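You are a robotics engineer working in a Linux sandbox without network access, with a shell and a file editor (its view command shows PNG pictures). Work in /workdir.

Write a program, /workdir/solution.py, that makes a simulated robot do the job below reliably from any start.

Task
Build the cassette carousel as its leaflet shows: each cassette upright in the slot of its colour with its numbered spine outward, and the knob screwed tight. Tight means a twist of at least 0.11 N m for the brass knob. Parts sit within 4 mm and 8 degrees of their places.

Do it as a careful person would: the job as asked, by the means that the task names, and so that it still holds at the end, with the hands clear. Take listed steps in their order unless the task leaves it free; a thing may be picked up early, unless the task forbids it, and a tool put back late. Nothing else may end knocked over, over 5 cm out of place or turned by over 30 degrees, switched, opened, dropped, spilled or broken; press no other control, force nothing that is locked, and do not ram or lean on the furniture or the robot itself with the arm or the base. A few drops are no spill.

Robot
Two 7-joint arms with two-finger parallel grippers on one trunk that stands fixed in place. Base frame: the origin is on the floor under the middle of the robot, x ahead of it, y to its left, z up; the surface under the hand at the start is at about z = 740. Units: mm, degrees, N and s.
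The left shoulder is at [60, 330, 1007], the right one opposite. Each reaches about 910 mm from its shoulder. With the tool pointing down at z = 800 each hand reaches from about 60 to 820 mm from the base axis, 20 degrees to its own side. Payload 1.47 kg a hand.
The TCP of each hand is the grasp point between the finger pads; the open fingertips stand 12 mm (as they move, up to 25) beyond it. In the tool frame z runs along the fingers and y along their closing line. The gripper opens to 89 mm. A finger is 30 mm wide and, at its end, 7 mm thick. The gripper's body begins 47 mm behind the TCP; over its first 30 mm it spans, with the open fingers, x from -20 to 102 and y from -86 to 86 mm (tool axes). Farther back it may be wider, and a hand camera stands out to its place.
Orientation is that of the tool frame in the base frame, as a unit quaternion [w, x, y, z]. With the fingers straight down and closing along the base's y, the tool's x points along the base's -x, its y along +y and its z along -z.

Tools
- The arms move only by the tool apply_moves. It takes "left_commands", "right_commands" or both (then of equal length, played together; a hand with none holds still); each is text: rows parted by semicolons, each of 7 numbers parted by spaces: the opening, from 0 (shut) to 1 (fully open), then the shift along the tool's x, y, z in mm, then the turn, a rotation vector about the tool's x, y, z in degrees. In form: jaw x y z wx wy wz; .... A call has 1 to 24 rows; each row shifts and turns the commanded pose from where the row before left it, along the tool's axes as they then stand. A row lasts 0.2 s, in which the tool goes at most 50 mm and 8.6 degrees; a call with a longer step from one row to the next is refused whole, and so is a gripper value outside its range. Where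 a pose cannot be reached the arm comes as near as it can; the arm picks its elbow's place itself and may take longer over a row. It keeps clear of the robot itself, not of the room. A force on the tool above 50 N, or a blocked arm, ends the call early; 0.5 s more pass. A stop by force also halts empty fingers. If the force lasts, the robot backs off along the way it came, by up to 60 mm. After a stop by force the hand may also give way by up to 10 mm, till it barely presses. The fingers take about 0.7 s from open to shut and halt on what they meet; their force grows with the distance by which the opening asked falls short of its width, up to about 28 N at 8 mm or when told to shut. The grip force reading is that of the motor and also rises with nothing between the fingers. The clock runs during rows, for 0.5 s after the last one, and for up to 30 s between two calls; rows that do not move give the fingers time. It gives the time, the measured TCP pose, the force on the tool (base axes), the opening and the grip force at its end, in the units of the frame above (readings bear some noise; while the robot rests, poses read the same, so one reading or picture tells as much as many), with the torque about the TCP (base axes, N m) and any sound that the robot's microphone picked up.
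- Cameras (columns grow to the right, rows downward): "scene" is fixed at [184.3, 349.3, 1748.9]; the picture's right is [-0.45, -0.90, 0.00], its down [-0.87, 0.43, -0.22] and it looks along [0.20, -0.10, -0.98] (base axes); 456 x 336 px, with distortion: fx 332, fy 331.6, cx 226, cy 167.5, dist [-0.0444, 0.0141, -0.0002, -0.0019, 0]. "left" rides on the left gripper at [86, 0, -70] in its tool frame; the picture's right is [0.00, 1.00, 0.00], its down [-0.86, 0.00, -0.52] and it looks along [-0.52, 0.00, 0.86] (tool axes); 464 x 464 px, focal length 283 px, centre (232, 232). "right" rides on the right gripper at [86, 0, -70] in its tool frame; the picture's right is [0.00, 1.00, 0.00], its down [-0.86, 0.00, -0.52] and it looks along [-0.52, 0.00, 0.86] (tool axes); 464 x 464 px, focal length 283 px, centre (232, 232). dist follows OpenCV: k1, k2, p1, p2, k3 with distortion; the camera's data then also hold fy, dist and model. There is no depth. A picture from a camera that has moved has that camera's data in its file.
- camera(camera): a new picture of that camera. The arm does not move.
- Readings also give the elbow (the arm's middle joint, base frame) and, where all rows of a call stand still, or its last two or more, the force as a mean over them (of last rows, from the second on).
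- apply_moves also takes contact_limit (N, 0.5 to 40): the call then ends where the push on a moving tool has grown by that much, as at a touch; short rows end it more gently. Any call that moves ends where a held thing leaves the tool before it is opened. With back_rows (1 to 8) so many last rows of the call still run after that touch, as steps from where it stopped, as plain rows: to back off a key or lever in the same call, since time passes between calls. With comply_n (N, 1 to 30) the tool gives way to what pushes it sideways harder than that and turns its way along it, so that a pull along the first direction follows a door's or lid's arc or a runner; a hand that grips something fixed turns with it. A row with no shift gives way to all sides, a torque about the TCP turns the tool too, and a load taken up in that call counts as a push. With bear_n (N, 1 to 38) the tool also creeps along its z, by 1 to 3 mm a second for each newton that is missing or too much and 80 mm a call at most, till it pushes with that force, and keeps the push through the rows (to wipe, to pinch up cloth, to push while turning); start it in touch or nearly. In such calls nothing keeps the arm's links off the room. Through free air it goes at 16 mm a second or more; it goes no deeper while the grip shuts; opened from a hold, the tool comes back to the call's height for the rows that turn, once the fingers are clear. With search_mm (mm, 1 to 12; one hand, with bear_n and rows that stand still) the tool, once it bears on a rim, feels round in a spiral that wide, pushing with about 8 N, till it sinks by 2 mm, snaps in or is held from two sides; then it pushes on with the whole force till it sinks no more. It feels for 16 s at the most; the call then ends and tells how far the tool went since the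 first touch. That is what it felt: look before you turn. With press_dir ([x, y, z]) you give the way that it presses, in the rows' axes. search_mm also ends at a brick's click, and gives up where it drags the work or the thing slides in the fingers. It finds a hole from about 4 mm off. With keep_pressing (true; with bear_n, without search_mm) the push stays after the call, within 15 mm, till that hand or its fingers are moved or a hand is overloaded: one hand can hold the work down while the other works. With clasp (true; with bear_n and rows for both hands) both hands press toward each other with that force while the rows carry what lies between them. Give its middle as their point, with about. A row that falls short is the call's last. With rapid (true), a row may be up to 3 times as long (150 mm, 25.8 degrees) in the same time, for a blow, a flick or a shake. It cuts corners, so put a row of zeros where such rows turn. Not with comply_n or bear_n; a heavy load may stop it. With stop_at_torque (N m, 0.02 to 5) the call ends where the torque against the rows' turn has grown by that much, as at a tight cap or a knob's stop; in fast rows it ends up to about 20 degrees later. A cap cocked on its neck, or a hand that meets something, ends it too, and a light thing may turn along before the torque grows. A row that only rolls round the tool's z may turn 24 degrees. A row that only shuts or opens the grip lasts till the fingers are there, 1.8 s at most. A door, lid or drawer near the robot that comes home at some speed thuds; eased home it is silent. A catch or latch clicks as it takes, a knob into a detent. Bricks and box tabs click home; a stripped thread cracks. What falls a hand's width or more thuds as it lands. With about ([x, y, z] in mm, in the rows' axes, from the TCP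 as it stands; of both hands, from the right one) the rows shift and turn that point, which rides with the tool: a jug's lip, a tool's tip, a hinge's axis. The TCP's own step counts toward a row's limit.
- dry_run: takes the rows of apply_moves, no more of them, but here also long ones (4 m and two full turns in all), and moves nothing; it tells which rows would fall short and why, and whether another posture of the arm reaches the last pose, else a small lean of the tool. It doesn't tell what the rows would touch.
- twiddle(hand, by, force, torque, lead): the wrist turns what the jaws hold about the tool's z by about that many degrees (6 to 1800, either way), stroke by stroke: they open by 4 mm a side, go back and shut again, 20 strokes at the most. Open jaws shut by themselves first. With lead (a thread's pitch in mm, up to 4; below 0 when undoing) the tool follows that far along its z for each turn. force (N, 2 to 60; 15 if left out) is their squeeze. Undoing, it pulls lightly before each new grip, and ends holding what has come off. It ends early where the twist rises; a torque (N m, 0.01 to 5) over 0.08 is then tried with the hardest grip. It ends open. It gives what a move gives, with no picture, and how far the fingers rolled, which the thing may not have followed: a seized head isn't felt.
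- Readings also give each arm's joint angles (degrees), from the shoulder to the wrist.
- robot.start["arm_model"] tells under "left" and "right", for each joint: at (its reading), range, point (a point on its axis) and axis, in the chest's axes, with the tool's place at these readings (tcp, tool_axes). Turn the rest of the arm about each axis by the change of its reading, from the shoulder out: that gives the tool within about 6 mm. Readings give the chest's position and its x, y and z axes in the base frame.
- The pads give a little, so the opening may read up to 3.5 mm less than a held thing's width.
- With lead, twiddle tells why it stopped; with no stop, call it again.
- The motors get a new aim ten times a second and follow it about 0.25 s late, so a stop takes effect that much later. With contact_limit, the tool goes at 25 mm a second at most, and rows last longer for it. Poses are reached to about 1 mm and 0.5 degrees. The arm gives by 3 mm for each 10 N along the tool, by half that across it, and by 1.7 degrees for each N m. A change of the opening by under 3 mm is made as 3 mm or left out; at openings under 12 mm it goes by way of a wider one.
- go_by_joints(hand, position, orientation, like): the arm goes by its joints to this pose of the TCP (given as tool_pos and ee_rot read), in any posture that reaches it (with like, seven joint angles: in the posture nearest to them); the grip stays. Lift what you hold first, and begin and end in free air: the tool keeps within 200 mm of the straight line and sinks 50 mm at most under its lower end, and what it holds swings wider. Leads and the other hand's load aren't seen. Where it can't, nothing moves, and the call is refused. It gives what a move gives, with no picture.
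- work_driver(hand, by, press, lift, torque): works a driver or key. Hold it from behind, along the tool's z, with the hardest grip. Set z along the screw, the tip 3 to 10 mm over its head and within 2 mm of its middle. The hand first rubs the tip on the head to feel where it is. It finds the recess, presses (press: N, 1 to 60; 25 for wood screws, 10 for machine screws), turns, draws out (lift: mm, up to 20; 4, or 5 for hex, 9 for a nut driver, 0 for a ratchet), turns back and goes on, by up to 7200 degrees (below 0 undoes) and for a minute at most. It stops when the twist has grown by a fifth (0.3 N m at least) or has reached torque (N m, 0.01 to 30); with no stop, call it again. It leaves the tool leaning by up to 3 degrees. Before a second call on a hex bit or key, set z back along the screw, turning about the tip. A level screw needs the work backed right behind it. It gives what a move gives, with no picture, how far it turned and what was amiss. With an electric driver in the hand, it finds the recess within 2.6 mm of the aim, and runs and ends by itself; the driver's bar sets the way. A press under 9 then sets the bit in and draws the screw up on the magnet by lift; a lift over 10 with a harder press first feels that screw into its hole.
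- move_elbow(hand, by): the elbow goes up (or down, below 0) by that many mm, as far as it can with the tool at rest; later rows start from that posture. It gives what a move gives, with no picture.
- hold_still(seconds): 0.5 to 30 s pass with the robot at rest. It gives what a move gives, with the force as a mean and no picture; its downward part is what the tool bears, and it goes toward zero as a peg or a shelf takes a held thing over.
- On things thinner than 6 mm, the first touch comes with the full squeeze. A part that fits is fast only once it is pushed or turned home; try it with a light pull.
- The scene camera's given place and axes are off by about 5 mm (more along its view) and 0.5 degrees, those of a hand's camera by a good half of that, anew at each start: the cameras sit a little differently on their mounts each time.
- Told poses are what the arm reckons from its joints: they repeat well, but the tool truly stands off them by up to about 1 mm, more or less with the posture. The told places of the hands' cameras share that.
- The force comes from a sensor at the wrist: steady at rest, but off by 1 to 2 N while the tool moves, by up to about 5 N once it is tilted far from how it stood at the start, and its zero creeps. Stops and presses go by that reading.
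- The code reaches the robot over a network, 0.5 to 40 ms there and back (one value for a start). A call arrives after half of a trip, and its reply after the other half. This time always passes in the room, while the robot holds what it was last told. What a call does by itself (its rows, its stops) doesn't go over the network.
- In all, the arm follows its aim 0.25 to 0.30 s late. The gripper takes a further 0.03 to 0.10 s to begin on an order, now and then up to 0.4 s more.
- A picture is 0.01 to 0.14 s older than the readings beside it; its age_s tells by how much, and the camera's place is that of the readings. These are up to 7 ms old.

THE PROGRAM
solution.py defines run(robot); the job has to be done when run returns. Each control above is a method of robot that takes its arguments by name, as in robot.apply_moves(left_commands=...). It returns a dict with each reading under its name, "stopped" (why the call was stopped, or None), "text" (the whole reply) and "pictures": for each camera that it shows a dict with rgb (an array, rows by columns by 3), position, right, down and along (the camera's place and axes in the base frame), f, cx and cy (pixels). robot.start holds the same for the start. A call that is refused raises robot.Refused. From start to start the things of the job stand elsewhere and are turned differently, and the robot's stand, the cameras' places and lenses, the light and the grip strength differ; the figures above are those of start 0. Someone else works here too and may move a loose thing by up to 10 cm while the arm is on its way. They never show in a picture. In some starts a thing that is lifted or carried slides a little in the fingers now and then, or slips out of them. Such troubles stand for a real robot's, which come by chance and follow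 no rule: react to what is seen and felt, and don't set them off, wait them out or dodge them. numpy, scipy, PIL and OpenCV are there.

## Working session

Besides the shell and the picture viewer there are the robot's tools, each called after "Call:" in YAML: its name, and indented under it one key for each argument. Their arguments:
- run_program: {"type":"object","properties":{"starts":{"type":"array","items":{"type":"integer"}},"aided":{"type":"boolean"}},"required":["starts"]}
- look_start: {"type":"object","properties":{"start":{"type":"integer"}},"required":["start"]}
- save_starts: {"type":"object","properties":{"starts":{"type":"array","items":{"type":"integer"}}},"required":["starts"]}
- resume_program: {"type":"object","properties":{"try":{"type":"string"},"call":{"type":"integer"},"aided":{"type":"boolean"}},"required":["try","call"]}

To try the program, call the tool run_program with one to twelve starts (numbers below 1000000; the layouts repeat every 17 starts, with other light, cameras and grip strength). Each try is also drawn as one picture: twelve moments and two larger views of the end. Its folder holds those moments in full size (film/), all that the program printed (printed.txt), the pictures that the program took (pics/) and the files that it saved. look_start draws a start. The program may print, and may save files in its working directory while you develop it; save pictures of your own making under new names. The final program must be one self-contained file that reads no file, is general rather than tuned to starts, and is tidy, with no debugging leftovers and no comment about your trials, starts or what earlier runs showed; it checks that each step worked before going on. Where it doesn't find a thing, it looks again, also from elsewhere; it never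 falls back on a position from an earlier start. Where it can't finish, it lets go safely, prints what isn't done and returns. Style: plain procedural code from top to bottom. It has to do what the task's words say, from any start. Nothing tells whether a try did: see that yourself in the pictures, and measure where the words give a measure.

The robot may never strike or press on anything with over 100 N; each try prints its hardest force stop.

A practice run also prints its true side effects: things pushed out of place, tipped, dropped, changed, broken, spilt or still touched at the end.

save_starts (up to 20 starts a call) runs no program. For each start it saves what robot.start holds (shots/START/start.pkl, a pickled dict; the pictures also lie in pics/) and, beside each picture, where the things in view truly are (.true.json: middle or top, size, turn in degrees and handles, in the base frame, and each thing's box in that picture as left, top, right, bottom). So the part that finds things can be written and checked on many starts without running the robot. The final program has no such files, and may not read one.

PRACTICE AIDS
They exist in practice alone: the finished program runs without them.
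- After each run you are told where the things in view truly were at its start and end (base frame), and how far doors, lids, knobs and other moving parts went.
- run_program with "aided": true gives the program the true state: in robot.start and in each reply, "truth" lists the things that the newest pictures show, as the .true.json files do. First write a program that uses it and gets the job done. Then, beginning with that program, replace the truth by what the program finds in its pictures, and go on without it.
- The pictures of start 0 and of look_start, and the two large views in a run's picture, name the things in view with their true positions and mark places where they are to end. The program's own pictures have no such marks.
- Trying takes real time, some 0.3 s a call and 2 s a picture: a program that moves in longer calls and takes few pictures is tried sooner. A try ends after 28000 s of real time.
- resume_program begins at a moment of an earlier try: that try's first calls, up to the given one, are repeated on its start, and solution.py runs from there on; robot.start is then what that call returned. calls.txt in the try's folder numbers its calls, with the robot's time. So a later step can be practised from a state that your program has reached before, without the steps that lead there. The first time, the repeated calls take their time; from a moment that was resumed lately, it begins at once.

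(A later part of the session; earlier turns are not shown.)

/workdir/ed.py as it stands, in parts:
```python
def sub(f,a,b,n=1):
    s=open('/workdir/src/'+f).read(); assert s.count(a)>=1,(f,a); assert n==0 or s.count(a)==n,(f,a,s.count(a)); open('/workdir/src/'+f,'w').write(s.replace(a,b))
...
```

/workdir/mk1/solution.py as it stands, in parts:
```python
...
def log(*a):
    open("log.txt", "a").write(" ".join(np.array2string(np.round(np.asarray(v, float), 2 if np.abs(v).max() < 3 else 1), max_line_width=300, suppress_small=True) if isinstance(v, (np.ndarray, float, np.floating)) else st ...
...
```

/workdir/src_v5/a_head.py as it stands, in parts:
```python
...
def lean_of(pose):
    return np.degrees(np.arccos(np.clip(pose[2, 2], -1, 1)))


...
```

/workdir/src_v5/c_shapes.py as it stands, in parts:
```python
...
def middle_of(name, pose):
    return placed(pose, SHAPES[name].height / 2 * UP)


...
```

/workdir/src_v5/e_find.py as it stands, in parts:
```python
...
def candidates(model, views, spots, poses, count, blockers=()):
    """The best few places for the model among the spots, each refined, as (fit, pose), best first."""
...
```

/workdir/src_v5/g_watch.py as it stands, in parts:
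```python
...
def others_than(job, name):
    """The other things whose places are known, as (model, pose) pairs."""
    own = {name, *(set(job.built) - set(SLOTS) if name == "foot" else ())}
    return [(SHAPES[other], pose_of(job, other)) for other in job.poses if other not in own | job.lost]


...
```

```bash
cd /workdir && cat src/g_watch.py
```

```text
# ---------------------------------------------------------------- keeping track of the parts

SURE, LIKELY = 0.8, 0.5        # how well an outline has to fit a picture
TABLE_LOW, TABLE_HIGH = np.array([160, -270]), np.array([960, 640])
VIEWPOINTS = [(400, 380, 110, 25), (660, 380, 25, 31), (680, 130, 0, 31),
              (640, -110, -20, 31), (400, -90, -100, 25), (380, 140, -30, 20)]


def others_than(job, name):
    """The other things whose places are known, as (model, pose) pairs."""
    own = {name, *(set(job.built) - set(SLOTS) if name == "foot" else ())}
    return [(SHAPES[other], pose_of(job, other)) for other in job.poses if other not in own | job.lost]


def blockers_for(job, name, spot=None):
    """What may hide the thing from the camera, where it is or at this spot."""
    here = pose_of(job, name)[:2, 3] if spot is None else spot[:2]
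    return [(model, pose) for model, pose in others_than(job, name) if np.linalg.norm(pose[:2, 3] - here) < 130 + model.radius]


def vacant(job, spots, name):
    """The spots where no other thing stands."""
    without = [name, *(job.built if name == "foot" else ())]
    return spots[plan_distance(spots, obstacles(job, without)).min(1) > GRIPS[name][0] / 2 - 8]


def overview(job, attempt):
    """Pictures of the whole of this side of the table, from above everything on it; at each attempt from other places."""
    views, offset = [], [(0, 0), (-40, -50), (30, 20)][attempt % 3]
    for x, y, side, tilt in VIEWPOINTS:
        spot = np.array([x + offset[0], y + offset[1], TABLE])
        stance = stances_with(CAMERA + 400 * SIGHT, spot, [bearing_from(job.arm, spot) + side], [tilt])
        swing(job, postures(job.arm, stance)[0])
        views.append(look(job))
    return views


def look_round(job, spot):
    """Pictures from three sides of a spot, with the fingers straight down."""
    outward = bearing_from(job.arm, spot)
    reach = min(np.linalg.norm((spot - job.arm.shoulder)[:2]), 610)
    place = job.arm.shoulder[:2] + reach * level(outward)[:2]
    views = []
    for height, side in ((300, -125), (260, -125), (260, 0), (260, 125), (300, 125)):
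        stance = np.array([*place, TABLE + height, outward + side, 0, 0])
        if height > 260 and not views:
            swing(job, postures(job.arm, stance[None])[0])
        elif height > 260:
            go(job, stance)
        else:
            follow(job, [stance])
            views.append(look(job))
    return views


def find_all(job, views):
    """Find the parts in these pictures; gives the name of the first that is missing, if any."""
    coarse, fine = grid(TABLE_LOW, TABLE_HIGH, 5), grid(TABLE_LOW, TABLE_HIGH, 3)
    found = candidates(shape(*DISC), views, coarse, [np.eye(4)], 1)
    fit, platter = turned_to_fit(SHAPES["platter"], found[0][1], views) if found else (0, None)
    if fit < 0.25:
        return "platter"
    fit, foot = (candidates(SHAPES["foot"], views, coarse, [np.eye(4)], 2) or [(0, None)])[0]
    if fit < 0.25:
        return "foot"
    views += look_round(job, foot[:3, 3])
    things = [[SHAPES["platter"], platter], [SHAPES["foot"], foot]]
    for reach in (14, 10, 6):
        job.lens = calibrate(views, things, job.lens, reach)
    job.poses = {"platter": things[0][1], "foot": things[1][1]}
    for name, pose in job.poses.items():
        fit, _ = refine(SHAPES[name], pose, views, [0.1] * 6)
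        log("calibrated", name, fit)
        if fit < 0.65:
            return name
    rack, cassettes = find_rack(views, coarse[np.linalg.norm(coarse - platter[:3, 3], axis=1) > 200])
    if rack is None:
        return "cassettes"
    job.poses.update(cassettes)
    beyond = grid((rack[0, 3] + 60, -100), (TABLE_HIGH[0] + 60, 500), 5)
    fit, leaflet = candidates(LEAFLET, views, beyond, [pose_at([0, 0, 0], yaw) for yaw in range(-12, 13, 2)], 3)[0]
    log("leaflet", fit, leaflet[:3, 3], azimuth(leaflet[:3, 0]))
    job.fixtures, job.table_edge = fixtures(leaflet, rack, job.poses["platter"], job.arm.shoulder), rack[0, 3] - 234
    for name in ("crown", "column", "bearing", "knob"):
        found = candidates(SHAPES[name], views, vacant(job, fine, name), [np.eye(4)], 4, others_than(job, name))
        log(name, [(round(fit, 2), np.round(pose[:2, 3]).tolist()) for fit, pose in found])
        if not found or found[0][0] < LIKELY:
            return name
        job.poses[name] = found[0][1]
    things = [[CASSETTE_TOP if name in SLOTS else SHAPES[name], pose] for name, pose in job.poses.items()]
    job.lens = calibrate(views, things, job.lens, 3)
    for name, (_, pose) in zip(job.poses, things):
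        job.poses[name] = pose_at([*pose[:2, 3], TABLE + 4 * (name in SLOTS)], azimuth(pose[:3, 0]))
    job.table_tint = tint_at(views, free_spots(job, "knob", 20)).mean()
    log("lens", job.lens)
    return None


def survey(job):
    set_gap(job, FULL_GAP)
    go(job, raised(stance_now(job), max(TABLE + 320 - stance_now(job)[2], 0)))
    for attempt in range(3):
        missing = find_all(job, overview(job, attempt))
        if not missing:
            return
    raise Trouble(f"the {missing} can't be found")


def stands(pose):
    return lean_of(pose) < 3


def slotted(job, name):
    return name == "platter" or name == "foot" and "platter" in job.built


def refit(job, name, views):
    """How well a thing fits these pictures where it is thought to be, and its pose there."""
    turns = name in SLOTS or slotted(job, name) or not stands(job.poses[name])
    return refine(shape_of(job, name), job.poses[name], views, [2, 2, 0, 0, 0, 2 * turns], blockers=blockers_for(job, name))


def could_be(job, name, pose, views):
    """Whether an upright cassette in this pose has about the right colour and isn't one of the others."""
    hue = np.angle(tint_of(views, pose, (-28, -5, 109), (28, 5, 109)), deg=True)
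    return abs(wrap(hue - HUES[SLOTS.index(name)])) < 22 and all(apart(pose, other) > 15 for _, other in others_than(job, name))


def seek(job, name, views, reach):
    """The best fit and pose of a thing that stands on the table within this reach of where it was."""
    was, model, blockers = job.poses[name], shape_of(job, name), blockers_for(job, name)
    spots = grid(was[:2, 3] - reach, was[:2, 3] + reach, 3)
    if name in SLOTS:
        turns = [pose_at([0, 0, z], azimuth(was[:3, 0]) + yaw) for yaw in range(-80, 90, 10) for z in (0, 4)]
        found = [pair for pair in candidates(CASSETTE_TOP, views, spots, turns, 10, blockers) if could_be(job, name, pair[1], views)]
    elif slotted(job, name):
        lift = SEATS["platter"][2, 3] * (name == "foot")
        disc = shape(*[moved_piece(piece, pose_at(lift * UP)) for piece in DISC])
        found = [turned_to_fit(model, pose_at(pose[:3, 3], azimuth(was[:3, 0]) - 22), views, blockers, lift, job.built)
                 for _, pose in candidates(disc, views, vacant(job, spots, name), [np.eye(4)], 2, blockers)]
    else:
        found = candidates(model, views, vacant(job, spots, name), [np.eye(4)], 4, blockers)
    return max(found, key=lambda pair: pair[0], default=(0, was))


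def best_guess(job, name, views, reach):
    """A thing's fit and pose where it was, or wherever it has been pushed to."""
    fit, pose = refit(job, name, views)
    if fit < SURE and stands(pose):
        return max((fit + 0.05, pose), seek(job, name, views, reach), key=lambda pair: pair[0])
    return fit, pose


def relocate(job, name):
    """Look at a thing till it is seen at rest. Tells whether it is still where it was, and gives the last picture."""
    was, stance = job.poses[name], stance_now(job)
    for _ in range(6):
        last, view = job.poses[name], look(job)
        fit, pose = best_guess(job, name, [view], 130)
        log("  relocate", name, fit, pose[:3, 3], azimuth(pose[:3, 0]), "moved", (pose - last)[:2, 3])
        if fit < LIKELY:
            fit, pose = best_guess(job, name, look_at(job, last[:3, 3], 340, (-70, 70)), 170)
            log("  seek", name, fit, pose[:3, 3])
            if fit < LIKELY:
                raise Trouble(f"the {name} isn't where it was")
            if apart(pose, was) >= 8:
                job.poses[name] = pose
                return False, view
            travel(job, stance)
        job.poses[name] = pose
        if apart(pose, last) < 3:
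            return apart(pose, was) < 8, view
    raise Trouble(f"the {name} doesn't come to rest")


def check_grip(job, view):
    """Follow the held part if it has slid down or swung between the fingers, and tell whether it is seen there.

    Only its edges along the closing line show that. The knob's highlights would pass for a swing, so none is sought there.
    """
    model, pose, blockers = SHAPES[job.held], view.tool @ job.grip, blockers_for(job, job.held)
    model = SimpleNamespace(**{**vars(model), "edges": model.edges[np.abs(unit(model.edges[:, 1]) @ job.grip[1, :3]) > 0.6]})
    pads = pose_at(placed(view.tool, (fingertip(job.width) - 3) * UP), azimuth(view.tool[:3, 1]) + 90)
    between = np.linalg.inv(pads) @ pose
    still, _ = refine(model, pose, [view], [0.3, 0.2, 0.3, 0, 0.2, 0], pads[:3, :3], blockers)
    found = [(max(still + 0.15, 0.3), still, pose)]
    for slide, angle in [(0, 0), (6, 0), (12, 0)] + [(0, angle) for angle in range(-15, 16, 6) if job.held != "knob"]:
        play = 0.3 + 0.06 * abs(angle)
        spread = [play, 0.2, play, 0, 2.5, 0] if angle else [play, 0.2, 2.5, 0, 0.4, 0]
        fit, slid = refine(model, pads @ pose_at(-slide * UP, 0, angle) @ between, [view], spread, pads[:3, :3], blockers, pads[:3, 3])
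        change = np.linalg.inv(pads) @ slid @ np.linalg.inv(between)
        if change[2, 3] < 1.5 + play:
            found.append((fit - 0.004 * abs(change[2, 3]) - 0.008 * lean_of(change), fit, slid))
    _, fit, slid = max(found, key=lambda triple: triple[0])
    log("  grip", job.held, still, fit, (slid - pose)[:3, 3] @ pads[:3, :3], lean_of(slid))
    job.grip = np.linalg.inv(view.tool) @ slid
    return fit > 0.25


# ---------------------------------------------------------------- finding what has fallen or been knocked

def maps_for(job, name, views):
    """Maps of each picture: the first shows where it has the part's colour, the last where the lack of that counts."""
    alike = {colour: [(SLOT, spun(pose_of(job, "platter"), 45 * k))] for k, colour in enumerate(SLOTS)}
    for part, colour in (*zip(SLOTS, SLOTS), ("bearing", "yellow"), ("knob", "yellow"), ("knob", "orange"),
                         ("column", "red"), ("crown", "red")):
        if part in job.poses and part not in (name, *job.lost):
            alike[colour].append((SHAPES[part], pose_of(job, part)))
    if name in STUFF:
        nearest = alike["yellow" if STUFF[name] == BRASS else "red"]
        return [stuff_maps(view, name, job.table_tint, others_than(job, name), nearest) for view in views]
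    alike.update(dict.fromkeys(job.lost & set(SLOTS) - {name}))
    return [colour_maps(view, name, job.table_tint, others_than(job, name), alike) for view in views]


def spots_by_colour(job, name, views, plan):
    """Where above these spots of the table the middle of a part may be, going by its colour; the likeliest come first."""
    prisms, size = obstacles(job, [name]), max(SHAPES[name].height, 2 * SHAPES[name].radius)
    beside, layers = np.float32(plan_distance(plan, prisms)), []
    for height in range(12, 200, 12):
        gaps = outside(beside, np.float32(TABLE + height - prisms[:, 6]))
        borne = np.minimum(gaps[:, prisms[:, 4] < 150].min(1), height) < 0.65 * size
        layers.append(plan[(gaps.min(1) > 3) & borne] + height * UP)
    spots, seen = np.vstack(layers), 0
    for view, maps in zip(views, maps_for(job, name, views)):
        blurred = cv2.GaussianBlur(maps, (0, 0), 6 if name in SLOTS else 0.2 * size)
        seen += sample(blurred, project(view, spots)[:, None])[:, 0]
    votes = seen[:, 0] / (seen[:, -1] + 1)
    for _ in range(min(len(spots), 4)):
        spot = spots[votes.argmax()]
        log("  vote", name, votes.max(), spot)
        votes[np.linalg.norm((spots - spot)[:, :2], axis=1) < 60] = 0
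        yield spot


def round_model(name):
    """What to look for of a round part, and the leans with which it may lie."""
    if name == "platter":
        return shape(*DISC), (0, 8, 16, 24, 48, 60, 70)
    return SHAPES[name], (0, 25, 50, 74, 90) if name in EITHER_WAY_UP else (0, 25, 50, 74, 90, 135, 157, 180)


def examine(job, name, spot):
    """Look at a spot from three sides; gives the fit and pose of the part that lies there, whichever way."""
    set_gap(job, FULL_GAP)
    blockers = blockers_for(job, name, spot)
    views = look_at(job, spot, {"platter": 380, "knob": 200}.get(name, 270), (-120, 0, 120), 0, blockers)
    if len(views) < 2:
        return 0, None
    if name in SLOTS:
        fit, pose = fit_cassette(views, maps_for(job, name, views), spot, blockers)
    elif name in STUFF:
        middle = next(spots_by_colour(job, name, views, grid(spot[:2] - 70, spot[:2] + 70, 3)), spot)
        fit, pose = fit_round(*round_model(name), views, maps_for(job, name, views), [spot, middle], blockers)
    else:
        fit, pose = fit_round(*round_model(name), views, [], [spot], blockers)
    if name in EITHER_WAY_UP and lean_of(pose) > 90:
        pose = pose @ pose_at(SHAPES[name].height * UP, 0, 180)
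    if stands(pose):
        height = TABLE if pose[2, 3] < TABLE + 2 else pose[2, 3]
        pose = pose_at([*middle_of(name, pose)[:2], height], azimuth(pose[:3, 0]))
    if name in SLOTS and fit > LIKELY:
        if stands(pose):
            side = azimuth(pose[:3, 0]) - bearing_from(job.arm, spot)
            views += look_at(job, middle_of(name, pose) + 25 * UP, 220, (side, side + 180), tilt=-20)
        log("  spine", lettering(views, pose, blockers), lettering(views, spun(pose, 180), blockers))
        pose = spun(pose, 180 * (spine_ahead(views, pose, blockers) < 0))
    if name == "platter":
        pose = turned_to_fit(SHAPES[name], pose, views, blockers)[1]
    log("  examined", name, fit, middle_of(name, pose), "lean", lean_of(pose), "x", pose[:3, 0])
    return fit, pose


def likely_spots(job, name, views):
    """Where the middle of a lost part may be, going by these pictures; the likeliest come first."""
    plan = grid((job.table_edge, TABLE_LOW[1]), TABLE_HIGH + 100, 6)
    if name != "platter":
        yield from spots_by_colour(job, name, views, plan)
        return
    model, leans = round_model(name)
    near = grid(job.poses[name][:2, 3] - 160, job.poses[name][:2, 3] + 160, 4)
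    for spots, ways in ((plan, lying(model, leans[:1], 20)), (near, lying(model, leans[1:], 20))):
        for fit, pose in candidates(model, views, spots, ways, 3, others_than(job, name))[:1]:
            log("  rough", name, fit, middle_of(name, pose), lean_of(pose))
            yield middle_of(name, pose)


def search(job, name, spots):
    """Examine these spots in turn for a lost part."""
    found = [(0, None)]
    for spot in spots:
        fit, pose = examine(job, name, spot)
        if fit > LIKELY and np.linalg.norm(middle_of(name, pose) - spot) > 50:
            found.append((fit - 0.05, pose))
            fit, pose = examine(job, name, middle_of(name, pose))
        found.append((fit, pose))
        if fit > SURE:
            break
    fit, pose = max(found, key=lambda pair: pair[0])
    if fit < (0.75 if name in SLOTS else LIKELY):
        raise Trouble(f"the {name} can't be found")
    job.poses[name] = pose
    job.lost.discard(name)
    if name in ("column", "crown") and stands(pose) and apart(pose, job.poses["foot"] @ SEATS[name]) < 5:
        job.built.append(name)


def buried(job, name):
    """Whether a fallen part lies over the place on the table where this one stood."""
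    place = job.poses[name][:3, 3]
    over = [row for model, pose in others_than(job, name) if not stands(pose) for row in prisms_of(model, pose)]
    return place[2] < TABLE + 1 and np.any(plan_distance(place, np.reshape(over, (-1, 7))) < 0)


def take_stock(job, attempt):
    """Look over the table and find whatever isn't where it was. A part that is buried is looked at when its turn comes."""
    set_gap(job, FULL_GAP)
    views = overview(job, attempt)
    for name in sorted(job.lost & {"bearing", "platter", "column", "crown"}):
        on_spindle = job.poses["foot"] @ pose_at((heights_for(name)[0] - TABLE) * UP)
        if refine(round_model(name)[0], on_spindle, views, [1, 1, 1, 0, 0, 0], blockers=blockers_for(job, "foot"))[0] > SURE:
            job.lost.discard(name)
            job.built.append(name)
    fit, pose = best_guess(job, "foot", views, 200)
    log("  stock foot", fit, pose[:3, 3])
    if fit < 0.4:
        raise Trouble("the foot can't be found")
    job.poses["foot"] = pose
    for name in set(job.poses) - set(job.built) - job.lost:
        fit, pose = refit(job, name, views)
        log("  stock", name, fit, apart(pose, job.poses[name]))
        if fit < (LIKELY + 0.1 if stands(pose) else SURE) or apart(pose, job.poses[name]) > 3:
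            job.lost.add(name)
    for name in [name for name in ORDER if name in job.lost]:
        if buried(job, name):
            job.lost.discard(name)
        else:
            search(job, name, likely_spots(job, name, views))
```

```bash
cd /workdir && python3 - <<'E'
from ed import *
sub('g_watch.py','''        for fit, pose in candidates(model, views, spots, ways, 3, others_than(job, name))[:1]:
            log("  rough", name, fit, middle_of(name, pose), lean_of(pose))
''','''        for _, pose in candidates(model, views, spots, ways, 3, others_than(job, name))[:1]:
''')
E
python3 final.py; cat src/h_hands.py
```

```text
unused top ['run']
2107 lines; longest 140

# ---------------------------------------------------------------- taking and setting down

TILTS = {"platter": [-35, -40, -45], "knob": [0], **dict.fromkeys(SLOTS, [0, 10, 20, 30]),
         **dict.fromkeys(("foot", "bearing", "column", "crown"), [0, 10, 20, 30, 40, 50, -10, -20, -30])}
PROBES = [(0, 0), (0, 1.5), (0, -1.5), (1.8, 0.8), (-1.8, -0.8), (1.8, -1), (-1.8, 1)]


def open_gap(width):
    return min(width + 15, FULL_GAP)


def grasps(name, pose, headings, tilts):
    """Stances that take an upright part, with the fingers' lowest corner at its grip height."""
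    width, low = GRIPS[name]
    stances = stances_with([0, 0, 0], pose[:3, 3], headings, tilts)
    lean, tip = np.radians(stances[:, 4]), fingertip(width)
    on_axis = np.column_stack([np.interp(stances[:, 4], [-35, 0, 25], [5, 0, -8]), 0 * lean, 0 * lean + tip - 6])
    stances[:, :2] -= np.einsum("nij,nj->ni", tool_axes(*stances[:, 3:].T), on_axis)[:, :2]
    stances[:, 2] += low + tip * np.cos(lean) + 15 * np.abs(np.sin(lean))
    return stances


def headings_for(name, pose):
    """A cassette is taken by its faces with the camera at its back, a round part from any side."""
    return [azimuth(pose[:3, 0]) + 180] if name in SLOTS else ALL_ROUND


def plan_grasp(job, name, pose, tilts, extra=()):
    """The best stance with one of these tilts for taking a part that stands in this pose, or None."""
    if not tilts or not stands(pose):
        return None
    options = grasps(name, pose, headings_for(name, pose), tilts)
    way = choose(job, with_lift(options, 85 if name == "foot" else 130), open_gap(GRIPS[name][0]),
                 np.vstack([obstacles(job, [name]), *prisms_of(SHAPES[name], pose), *extra]), -1.5 * np.abs(options[:, 4]))
    return None if way is None else way[0]


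def above(name, pose, stance):
    """How far the hand has to rise from this stance for the fingers to clear the part."""
    lowest = placed(tool_pose(stance), finger_balls(40)[:, :3])[:, 2].min() - 3.5
    return (placed(pose, SHAPES[name].corners)[:, 2].max() - lowest) / np.cos(np.radians(stance[5]))


def is_fast(job):
    """Try with a light pull whether what the fingers hold stays where it is."""
    low = stance_now(job)[2]
    shift(job, 6 * UP, 0.5, contact_limit=7)
    log("  pull rose", stance_now(job)[2] - low, reading(job, "wrist_force"))
    return stance_now(job)[2] < low + 1.5


def unscrew(job):
    """Undo the knob that the fingers hold on the stud, till it lifts."""
    for _ in range(5):
        if not is_fast(job):
            return
        call(job, "twiddle", hand=job.arm.hand, by=-720, force=30, lead=-PITCH)
        log("  unscrew", job.reply["stopped"], job.reply["fingers rolled"], reading(job, "finger_gap"), reading(job, "tool_pos"))
        send(job, [[0] * 6])
    raise Trouble("the knob doesn't come off")


def pick(job, name, stance, width):
    """Look at a part from just above it and, unless it has been moved, take it. Tells whether it is held."""
    was = job.poses[name]
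    rise = above(name, was, stance)
    set_gap(job, open_gap(width))
    travel(job, raised(stance, rise + 50))
    if not relocate(job, name)[0]:
        return False
    pose = job.poses[name]
    if not stands(was) and apart(pose, was) > 3:
        job.lost.add(name)
        raise Trouble(f"the {name} doesn't lie as it seemed to")
    change = pose @ np.linalg.inv(was)
    stance = np.array([*placed(change, stance[:3]), stance[3] + azimuth(change[:3, 0]), *stance[4:]])
    go(job, raised(stance, rise + 10))
    go(job, raised(stance, 6), 5, contact_limit=5)
    follow(job, [stance], 2, contact_limit=5)
    if apart(measured_pose(job), tool_pose(stance)) > 3:
        raise Trouble(f"the fingers met something at the {name}")
    set_gap(job, 0)
    if name == "knob" and pose[2, 3] > SHOULDER - 5 and apart(pose, job.poses["foot"] @ SEATS[name]) < 15:
        unscrew(job)
        stance, pose = stance_now(job), pose_at(pose[:3, 3] + (stance_now(job) - stance)[:3])
    log("  picked", name, stance, "gap", reading(job, "finger_gap"))
    if not width - 5 < reading(job, "finger_gap") < width + 2.5:
        set_gap(job, open_gap(width))
        raise Trouble(f"the fingers didn't close on the {name} as they should")
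    now = stance_now(job)
    job.grip = np.linalg.inv(tool_pose([*now[:3], stance[3], now[4], stance[5]])) @ pose
    job.grip[1, 3] = 0
    job.held, job.width = name, width
    go(job, raised(now, 12 if stands(pose) else 45), 4)
    return True


def upright_tilt(grips):
    """The tilt of the hand at which a part in such a grip is upright."""
    return np.degrees(np.arctan2(grips[..., 0, 2], -grips[..., 2, 2]))


def holding_at(job, pose, headings=None):
    """Stances that hold the part upright at this pose, turned as the pose says unless headings are given."""
    tilt = upright_tilt(job.grip)
    if headings is None:
        headings = [azimuth(pose[:3, 0]) - azimuth(tool_axes(0.0, tilt) @ job.grip[:3, 0])]
    return stances_with(job.grip[:3, 3], pose[:3, 3], headings, [tilt])


def let_go(job):
    """Open the fingers and raise them clear of the part, and of the spindle if they are beside it."""
    name, pose, now = job.held, pose_of(job, job.held), stance_now(job)
    job.held, job.poses[name] = None, pose
    set_gap(job, open_gap(job.width))
    spindle = above("foot", job.poses["foot"], now) if name in ("platter", "column") else 0
    go(job, raised(now, max(above(name, pose, now), spindle * (apart(pose, job.poses["foot"]) < 90)) + 20), 15)


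def lower(job, by):
    """Lower the hand by up to so much, till it or its load bears on something; a second touch confirms the first."""
    bottom = stance_now(job)[2] - by
    for _ in range(2):
        shift(job, (bottom - stance_now(job)[2]) * UP, 2, contact_limit=4)


def finished_bulk(job):
    return [*job.poses["foot"][:2, 3], 0, 0, 0, 108, TABLE + 146]


def free_spots(job, name, radius, keep_clear=()):
    """A few spots within reach where there is and will be room for the part, the best first."""
    spots = grid(TABLE_LOW, TABLE_HIGH, 10)
    reach = np.linalg.norm((spots - job.arm.shoulder)[:, :2], axis=1)
    prisms = np.vstack([obstacles(job, [name]), *keep_clear, *([] if name == "platter" else [finished_bulk(job)])])
    room = plan_distance(spots, prisms).min(1) - radius
    worth = np.minimum(room, 55) - 0.03 * np.linalg.norm((spots - pose_of(job, name)[:3, 3])[:, :2], axis=1)
    worth -= 0.3 * np.maximum(reach - 620, 0)
    worth[(room < 6) | (reach < 280) | (reach > 780) | (spots[:, 0] < job.table_edge + radius + 10)] = -np.inf
    chosen = []
    while len(chosen) < 12 and np.isfinite(worth.max()):
        chosen.append(spots[worth.argmax()])
        worth[np.linalg.norm(spots - chosen[-1], axis=1) < 35] = -np.inf
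    return np.reshape(chosen, (-1, 3))


def ways_to_rest(name, grips, width):
    """For parts in these grips: each lean with which they can be let go, and what speaks against it for each grip."""
    corners = SHAPES[name].corners[ConvexHull(SHAPES[name].corners).vertices]
    fingers, body, ways = finger_balls(width), body_balls(open_gap(width)), {}
    for lean, cost in [(side * lean, cost) for lean, cost in RESTS[name].items() for side in (-1, 1)]:
        tilts = wrap(upright_tilt(grips) + lean)
        up = tool_axes(0 * tilts, tilts)[:, 2]
        floor = (np.einsum("ni,nij->nj", up, grips[:, :3, :3]) @ corners.T).min(1) + np.sum(up * grips[:, :3, 3], 1)
        low_fingers, low_body = ((up @ balls[:, :3].T - balls[:, 3]).min(1) - floor for balls in (fingers, body))
        top_heavy = np.sum(up * (grips[:, :3, 2] * SHAPES[name].height / 2 + grips[:, :3, 3] - 12 * UP), 1)
        against = 10 * cost + 0.3 * np.maximum(top_heavy + 15, 0) * (lean == 0)
        against += 0.3 * np.maximum(np.abs(tilts - 5) - 45, 0) + 0.5 * np.maximum(30 - low_body, 0)
        ways[lean] = np.where((low_fingers > 0.5) & (low_body > 8) & (tilts > -60) & (tilts < 95), against, np.inf)
    return ways


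def resting(name, grip, lean):
    """For a part that is to rest with this lean: the hand's tilt, the tool's point that comes onto the spot, and the room it takes."""
    tilt = wrap(upright_tilt(grip) + lean)
    corners = placed(grip, SHAPES[name].corners) @ tool_axes(0.0, tilt).T
    point = np.append((corners.min(0) + corners.max(0))[:2] / 2, corners[:, 2].min())
    return tilt, point @ tool_axes(0.0, tilt), np.linalg.norm((corners - point)[:, :2], axis=1).max()


def leads_on(job, name, pose, cost, keep_clear):
    """Whether a part that is let go in this pose can be taken for its seat, or else for a better rest."""
    if cost > 2:
        return plan_regrasp(job, name, pose, keep_clear, cost) is not None
    standing = pose_at([*middle_of(name, pose)[:2], TABLE], azimuth(pose[:3, 0]))
    return plan_grasp(job, name, standing, TILTS[name][:3], [finished_bulk(job)] * (name in ("crown", "knob"))) is not None


def plan_rest(job, name, grip, width, lean, keep_clear=(), anyhow=False):
    """The spot and heading for setting a part down with this lean, or None."""
    tilt, point, radius = resting(name, grip, lean)
    spots = free_spots(job, name, radius + 15 * (lean % 90 != 0), keep_clear)
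    if not len(spots):
        return None
    options = np.vstack([stances_with(point, spot, ALL_ROUND[::2], [tilt]) for spot in spots])
    ranks = np.repeat(np.arange(len(spots)), len(ALL_ROUND[::2]))
    worth = rate(job, with_lift(options, 110), open_gap(width), obstacles(job, [name]), spare=3) - 1.5 * ranks
    for _ in range(8):
        best = np.argmax(worth)
        if not np.isfinite(worth[best]):
            break
        if anyhow or leads_on(job, name, tool_pose(options[best]) @ grip, RESTS[name][abs(lean)], keep_clear):
            return spots[ranks[best]], options[best, 3]
        alike = np.linalg.norm(spots[ranks] - spots[ranks[best]], axis=1) < 100
        worth[alike & (np.abs(wrap(options[:, 3] - options[best, 3])) < 30)] = -np.inf
    return None


def set_down(job, keep_clear=()):
    """Put the held part on a free spot of the table, standing if the hand can manage that."""
    name = job.held
    ways = ways_to_rest(name, job.grip[None], job.width)
    leans = sorted((lean for lean in ways if np.isfinite(ways[lean][0])), key=lambda lean: ways[lean][0])
    for anyhow, lean in product((False, True), leans):
        plan = plan_rest(job, name, job.grip, job.width, lean, keep_clear, anyhow)
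        if plan:
            break
    else:
        raise Trouble(f"there is no room to set the {name} down")

    def stance():
        tilt, point, _ = resting(name, job.grip, lean)
        return stances_with(point, plan[0], [plan[1]], [tilt])[0]

    hover = 10 + 0.6 * SHAPES[name].height
    travel(job, raised(stance(), hover))
    check_grip(job, look(job))
    log("  rest", name, lean, stance())
    follow(job, [raised(stance(), hover - 5)], 5, contact_limit=4)
    lower(job, hover + 5)
    let_go(job)
    search(job, name, [middle_of(name, job.poses[name])])


def holds(name, pose):
    """Many ways to take a part as it lies: for each waist its width, the stances and how well the pads cover it."""
    random, tilts = np.random.default_rng(0), np.repeat(np.arange(-50, 81, 10), 60)
    for k, (width, across, low, high) in enumerate(WAISTS[name]):
        core = np.array([[x, 0, z] for x in np.linspace(-across, across, across // 3 + 1) for z in np.linspace(low, high, 18)])
        spins = [90 * k, 90 * k + 180] if name in SLOTS else np.degrees(np.arctan2(pose[2, 1], pose[2, 0])) + np.arange(0, 360, 20)
        stances, covers = [], []
        for frame in [spun(pose, spin) for spin in spins if abs(spun(pose, spin)[2, 1]) < 0.8]:
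            heading, cant = azimuth(frame[:3, 1]) + 90, np.degrees(np.arcsin(frame[2, 1]))
            axes, points = tool_axes(heading + 0 * tilts, tilts, cant + 0 * tilts), placed(frame, core)
            pads = random.uniform([-10, 0, -20], [10, 0, -2], (len(tilts), 3)) + fingertip(width) * UP
            places = random.choice(points, len(tilts)) - np.einsum("nij,nj->ni", axes, pads)
            under = (points - places[:, None]) @ axes - (fingertip(width) - 12) * UP
            covers.append(np.exp(-np.sum((under / 12) ** 2, -1)).sum(1))
            stances.append(np.column_stack([places, heading + 0 * tilts, tilts, cant + 0 * tilts]))
        if stances:
            yield width, np.vstack(stances), np.concatenate(covers) / np.max(covers)


def depth_in(model, points):
    """How far outside a model each point lies, at least."""
    return np.min([(points @ piece.planes[:, :3].T + piece.planes[:, 3]).max(-1) for piece in model.pieces], axis=0)


def plan_regrasp(job, name, pose, keep_clear, cost=np.inf):
    """The stance and width for taking a part, however it lies, and bringing it to a rest of less than this cost; or None."""
    prisms, plans = obstacles(job, [name]), []
    near = np.vstack([prisms[plan_distance(pose[:3, 3], prisms) < 400], TABLE_TOP])
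    for width, stances, covers in holds(name, pose):
        tools = SimpleNamespace(tcp=stances[:, :3], tool=tool_axes(*stances[:, 3:].T))
        hand = on_tool(tools, np.vstack([finger_balls(open_gap(width)), body_balls(open_gap(width))]))
        keep = np.flatnonzero((covers > 0.2) & (clearance(on_tool(tools, finger_balls(width)), near).min(1) > 2)
                              & (clearance(hand, near).min(1) > 0.5))
        keep = [k for k in keep if np.all(depth_in(SHAPES[name], placed(np.linalg.inv(pose), hand[k, :, :3])) > hand[k, :, 3] + 1)]
        if not keep:
            continue
        grips = np.array([np.linalg.inv(tool_pose(stance)) @ pose for stance in stances[keep]])
        worth = rate(job, with_lift(stances[keep], 110), open_gap(width), prisms) + 25 * covers[keep]
        worth -= 0.15 * np.linalg.norm(grips[:, :3, :3] @ (SHAPES[name].height / 2 * UP) + grips[:, :3, 3] - 12 * UP, axis=1)
        worth -= 0.2 * np.abs(stances[keep, 5]) + 0.2 * np.maximum(np.abs(stances[keep, 4] - 10) - 35, 0) + 8 * (width > 60)
        for lean, against in ways_to_rest(name, grips, width).items():
            plans += [(value, stance, width, grip, lean) for value, stance, grip in zip(worth - against, stances[keep], grips)
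                      if np.isfinite(value) and RESTS[name][abs(lean)] < cost]
    tried = {}
    for value, stance, width, grip, lean in sorted(plans, key=lambda plan: -plan[0]):
        kinds, kind = tried.setdefault(lean, set()), (width, round(upright_tilt(grip) / 10))
        if kind not in kinds and len(kinds) < (2 if lean else 8) and plan_rest(job, name, grip, width, lean, keep_clear):
            log("  regrasp" if cost == np.inf else "    then", name, value, stance, width, "lean", lean, "tilt", upright_tilt(grip) + lean, "tried", len(tried))
            return stance, width
        kinds.add(kind)
    return None


def parts_to_move(job, name):
    """This part, and then the loose ones that keep the hand from it; the fewer that have to go, the sooner they come."""
    yield name
    here = middle_of(name, job.poses[name])
    distances = {other: np.linalg.norm(middle_of(other, job.poses[other]) - here) for other in job.poses if other not in (name, *job.built)}
    near = [other for other in sorted(distances, key=distances.get) if distances[other] < 220 and other not in ("foot", "platter")]
    for group in (*combinations(near, 1), *combinations(near[:4], 2), near):
        if group and plan_regrasp(SimpleNamespace(**{**vars(job), "lost": set(group)}), name, job.poses[name], ()):
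            yield from group


def drags(job, name):
    """Ways to draw a lying part along by a point on its top, as that point's start and end and the pose to expect; the best first."""
    pose, model, prisms, found = job.poses[name], SHAPES[name], obstacles(job, [name]), []
    points, tall = placed(pose, model.edges[:, 0]), prisms[prisms[:, 6] > TABLE + 30]
    prisms = prisms[(prisms[:, 6] > points[:, 2].min() + 2) & (plan_distance(points, prisms).min(0) > -2)]
    for share, heading, length in product((0.15, 0.85), ALL_ROUND[::3], (35, 70)):
        start, tail = placed(pose, np.outer([share, 1 - share], model.height * UP))
        start[2] = points[np.linalg.norm((points - start)[:, :2], axis=1) < 36, 2].max()
        end = start + length * level(heading)
        change = pose_at(end, azimuth(end - tail) - azimuth(start - tail)) @ pose_at(-start)
        middle = middle_of(name, change @ pose)
        if plan_distance(placed(change, points), prisms).min() > -3 and middle[0] > job.table_edge + 50:
            room = min(plan_distance(middle, tall).min(), 130)
            found.append((room - 0.5 * max(np.linalg.norm((middle - job.arm.shoulder)[:2]) - 600, 0), start, end, change @ pose))
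    return [way[1:] for way in sorted(found, key=lambda way: -way[0])]


def plan_drag(job, name):
    """The hand's way for drawing a part to where it can be gripped, or at least toward open table; or None."""
    ways, prisms = [], obstacles(job, [name])
    for start, end, pose in drags(job, name):
        first, last = (stances_with([-12, 0, fingertip(0)], at, ALL_ROUND[::2], [0, 15, 30, 45, 60]) for at in (start, end))
        way = choose(job, np.stack([first, last, raised(first, 70), raised(last, 70)], 1), 0, prisms)
        if way is not None and plan_regrasp(job, name, pose, ()):
            return way
        ways += [] if way is None else [way]
    return ways[0] if ways else None


def drag(job, name):
    """Press the shut fingertips on a part that can't be gripped where it lies, and draw it along."""
    way = plan_drag(job, name)
    if way is None:
        raise Trouble(f"the hand can't get at the {name}")
    log("  drag", name, way[0], way[1] - way[0])
    set_gap(job, 0)
    travel(job, way[2])
    go(job, raised(way[0], 12), 10, contact_limit=5)
    lower(job, 20)
    shift(job, (way[1] - way[0])[:3], 4, bear_n=6, press_dir=(-UP @ measured_pose(job)[:3, :3]).tolist())
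    go(job, way[3], 10)
    job.lost.add(name)
    search(job, name, [middle_of(name, job.poses[name]) + (way[1] - way[0])[:3] / 2])


def restand(job, name, keep_clear=()):
    """Take a part that lies badly and set it on a free spot. Failing that, do so with a part that is in its way, or drag one of them."""
    tried = []
    for part in parts_to_move(job, name):
        plan = part not in tried and plan_regrasp(job, part, job.poses[part], keep_clear)
        if plan:
            if pick(job, part, *plan):
                set_down(job, keep_clear)
            return
        keep_clear = [*keep_clear, [*middle_of(name, job.poses[name])[:2], 0, 0, 0, 130, TABLE]]
        tried.append(part)
    fallen = [part for part in tried if not stands(job.poses[part])]
    if not fallen:
        raise Trouble(f"the hand can't get at the {name}")
    drag(job, fallen[0])


# ---------------------------------------------------------------- putting parts in

def heights_for(name):
    """For the part's underside: where it comes to rest, where it enters, and where it is brought from."""
    if name in SLOTS:
        return TABLE + SEATS[name][2, 3], SLOT_LIP, STUD_TOP - 15
    return {"bearing": SHOULDER - 1.5, "knob": STUD_TOP - 4}.get(name, TABLE + SEATS[name][2, 3]), STUD_TOP, STUD_TOP + 22


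def tilts_for(job, name):
    """The tilts of the hand with which the part can be put into its place."""
    seat, _, start = heights_for(name)
    pose, prisms = job.poses["foot"] @ SEATS[name], obstacles(job, [name])
    pose[2, 3] = seat
    return [tilt for tilt in TILTS[name] if choose(job, with_lift(grasps(name, pose, headings_for(name, pose), [tilt]), start - seat),
                                                   open_gap(GRIPS[name][0]), prisms, spare=2) is not None]


def sink(job, seat, entry):
    """Lower the held part till it bears, slowly at the entry and at the seat, giving way sideways.

    Gives the height of its underside, and the way that it was pushed aside.
    """
    rest, height, snags = reading(job, "wrist_force"), pose_of(job, job.held)[2, 3], 0
    start = pose_of(job, job.held)[:2, 3]
    while height > seat - 4 and snags < 4:
        push, gliding = (reading(job, "wrist_force") - rest)[:2], seat + 7 < height < entry - 16
        aside = unit(push) * np.clip(0.25 * (np.linalg.norm(push) - 0.6), 0, 0.8)
        way = min(25, height - seat - 4) if gliding else 6
        stopped = shift(job, [*aside, -way], 5 if gliding else 1, contact_limit=8 if gliding else 4)
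        before, height = height, pose_of(job, job.held)[2, 3]
        log("    sink", height, reading(job, "wrist_force") - rest)
        if stopped or before - height < 0.3 * way:
            snags += 1 if gliding else 4
    return height, pose_of(job, job.held)[:2, 3] - start


def thread_takes(job):
    """Turn the held knob while it bears lightly on the stud, and try whether it has caught."""
    count = int(np.clip(reading(job, "joint angles")[6] + 160, 24, 290) / 24)
    send(job, [[0, 0, 0, 0, 0, 24]] * count, bear_n=4, comply_n=1.5)
    log("  thread", count, pose_of(job, "knob")[:3, 3] - job.poses["foot"][:3, 3])
    return is_fast(job)


def put_in(job):
    """Bring the held part to its seat on the carousel; the hand still holds it there."""
    name = job.held
    seat, entry, start = heights_for(name)
    heading, probes, hover = None, list(PROBES), entry + (45 if name in SLOTS else 20)

    def stances_at(height, probe=(0, 0), headings=None):
        pose = job.poses["foot"] @ SEATS[name] @ pose_at([*probe, 0])
        pose[2, 3] = height
        return holding_at(job, pose, None if name in SLOTS else headings)

    for _ in range(len(PROBES) + 3):
        if heading is None:
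            options = stances_at(seat, headings=ALL_ROUND)
            wound_up = 0.2 * wrap(options[:, 3] - bearing_from(job.arm, options)) * (name == "knob")
            way = choose(job, with_lift(options, start - seat), open_gap(job.width), obstacles(job), wound_up, spare=-4)
            if way is None:
                raise Trouble(f"the hand can't get at the place of the {name}")
            heading = way[0, 3]
            travel(job, stances_at(start, headings=[heading])[0])
            if name in SLOTS:
                stayed, view = relocate(job, "foot")
                check_grip(job, view)
                if not stayed:
                    heading = None
                    continue
                go(job, stances_at(STUD_TOP - 20)[0])
                go(job, stances_at(hover)[0], 15)
        stayed, view = relocate(job, "foot") if name != "platter" else (True, look(job))
        if not check_grip(job, view):
            raise Trouble(f"the {name} doesn't sit in the fingers as it did")
        if not stayed:
            heading = None
            continue
        for height in (entry + 12, entry + 5):
            go(job, stances_at(height, probes[0], [heading])[0], 4, contact_limit=4)
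        log("  aim", name, (pose_of(job, name) - job.poses["foot"] @ SEATS[name])[:2, 3], probes[0])
        height, aside = sink(job, seat, entry)
        if height >= seat - 4 and (thread_takes(job) if name == "knob" else height < seat + min((entry - seat) / 2, 9)):
            return
        if name == "knob":
            heading = None
        go(job, raised(stance_now(job), hover - height), 10)
        tried = probes.pop(0)
        if np.linalg.norm(aside) > 0.5:
            probes.insert(0, tried + 1.5 * aside @ pose_of(job, "foot")[:2, :2] @ SEATS[name][:2, :2])
        if height < seat - 4 or not probes:
            break
    raise Trouble(f"the {name} doesn't go into its place")
```

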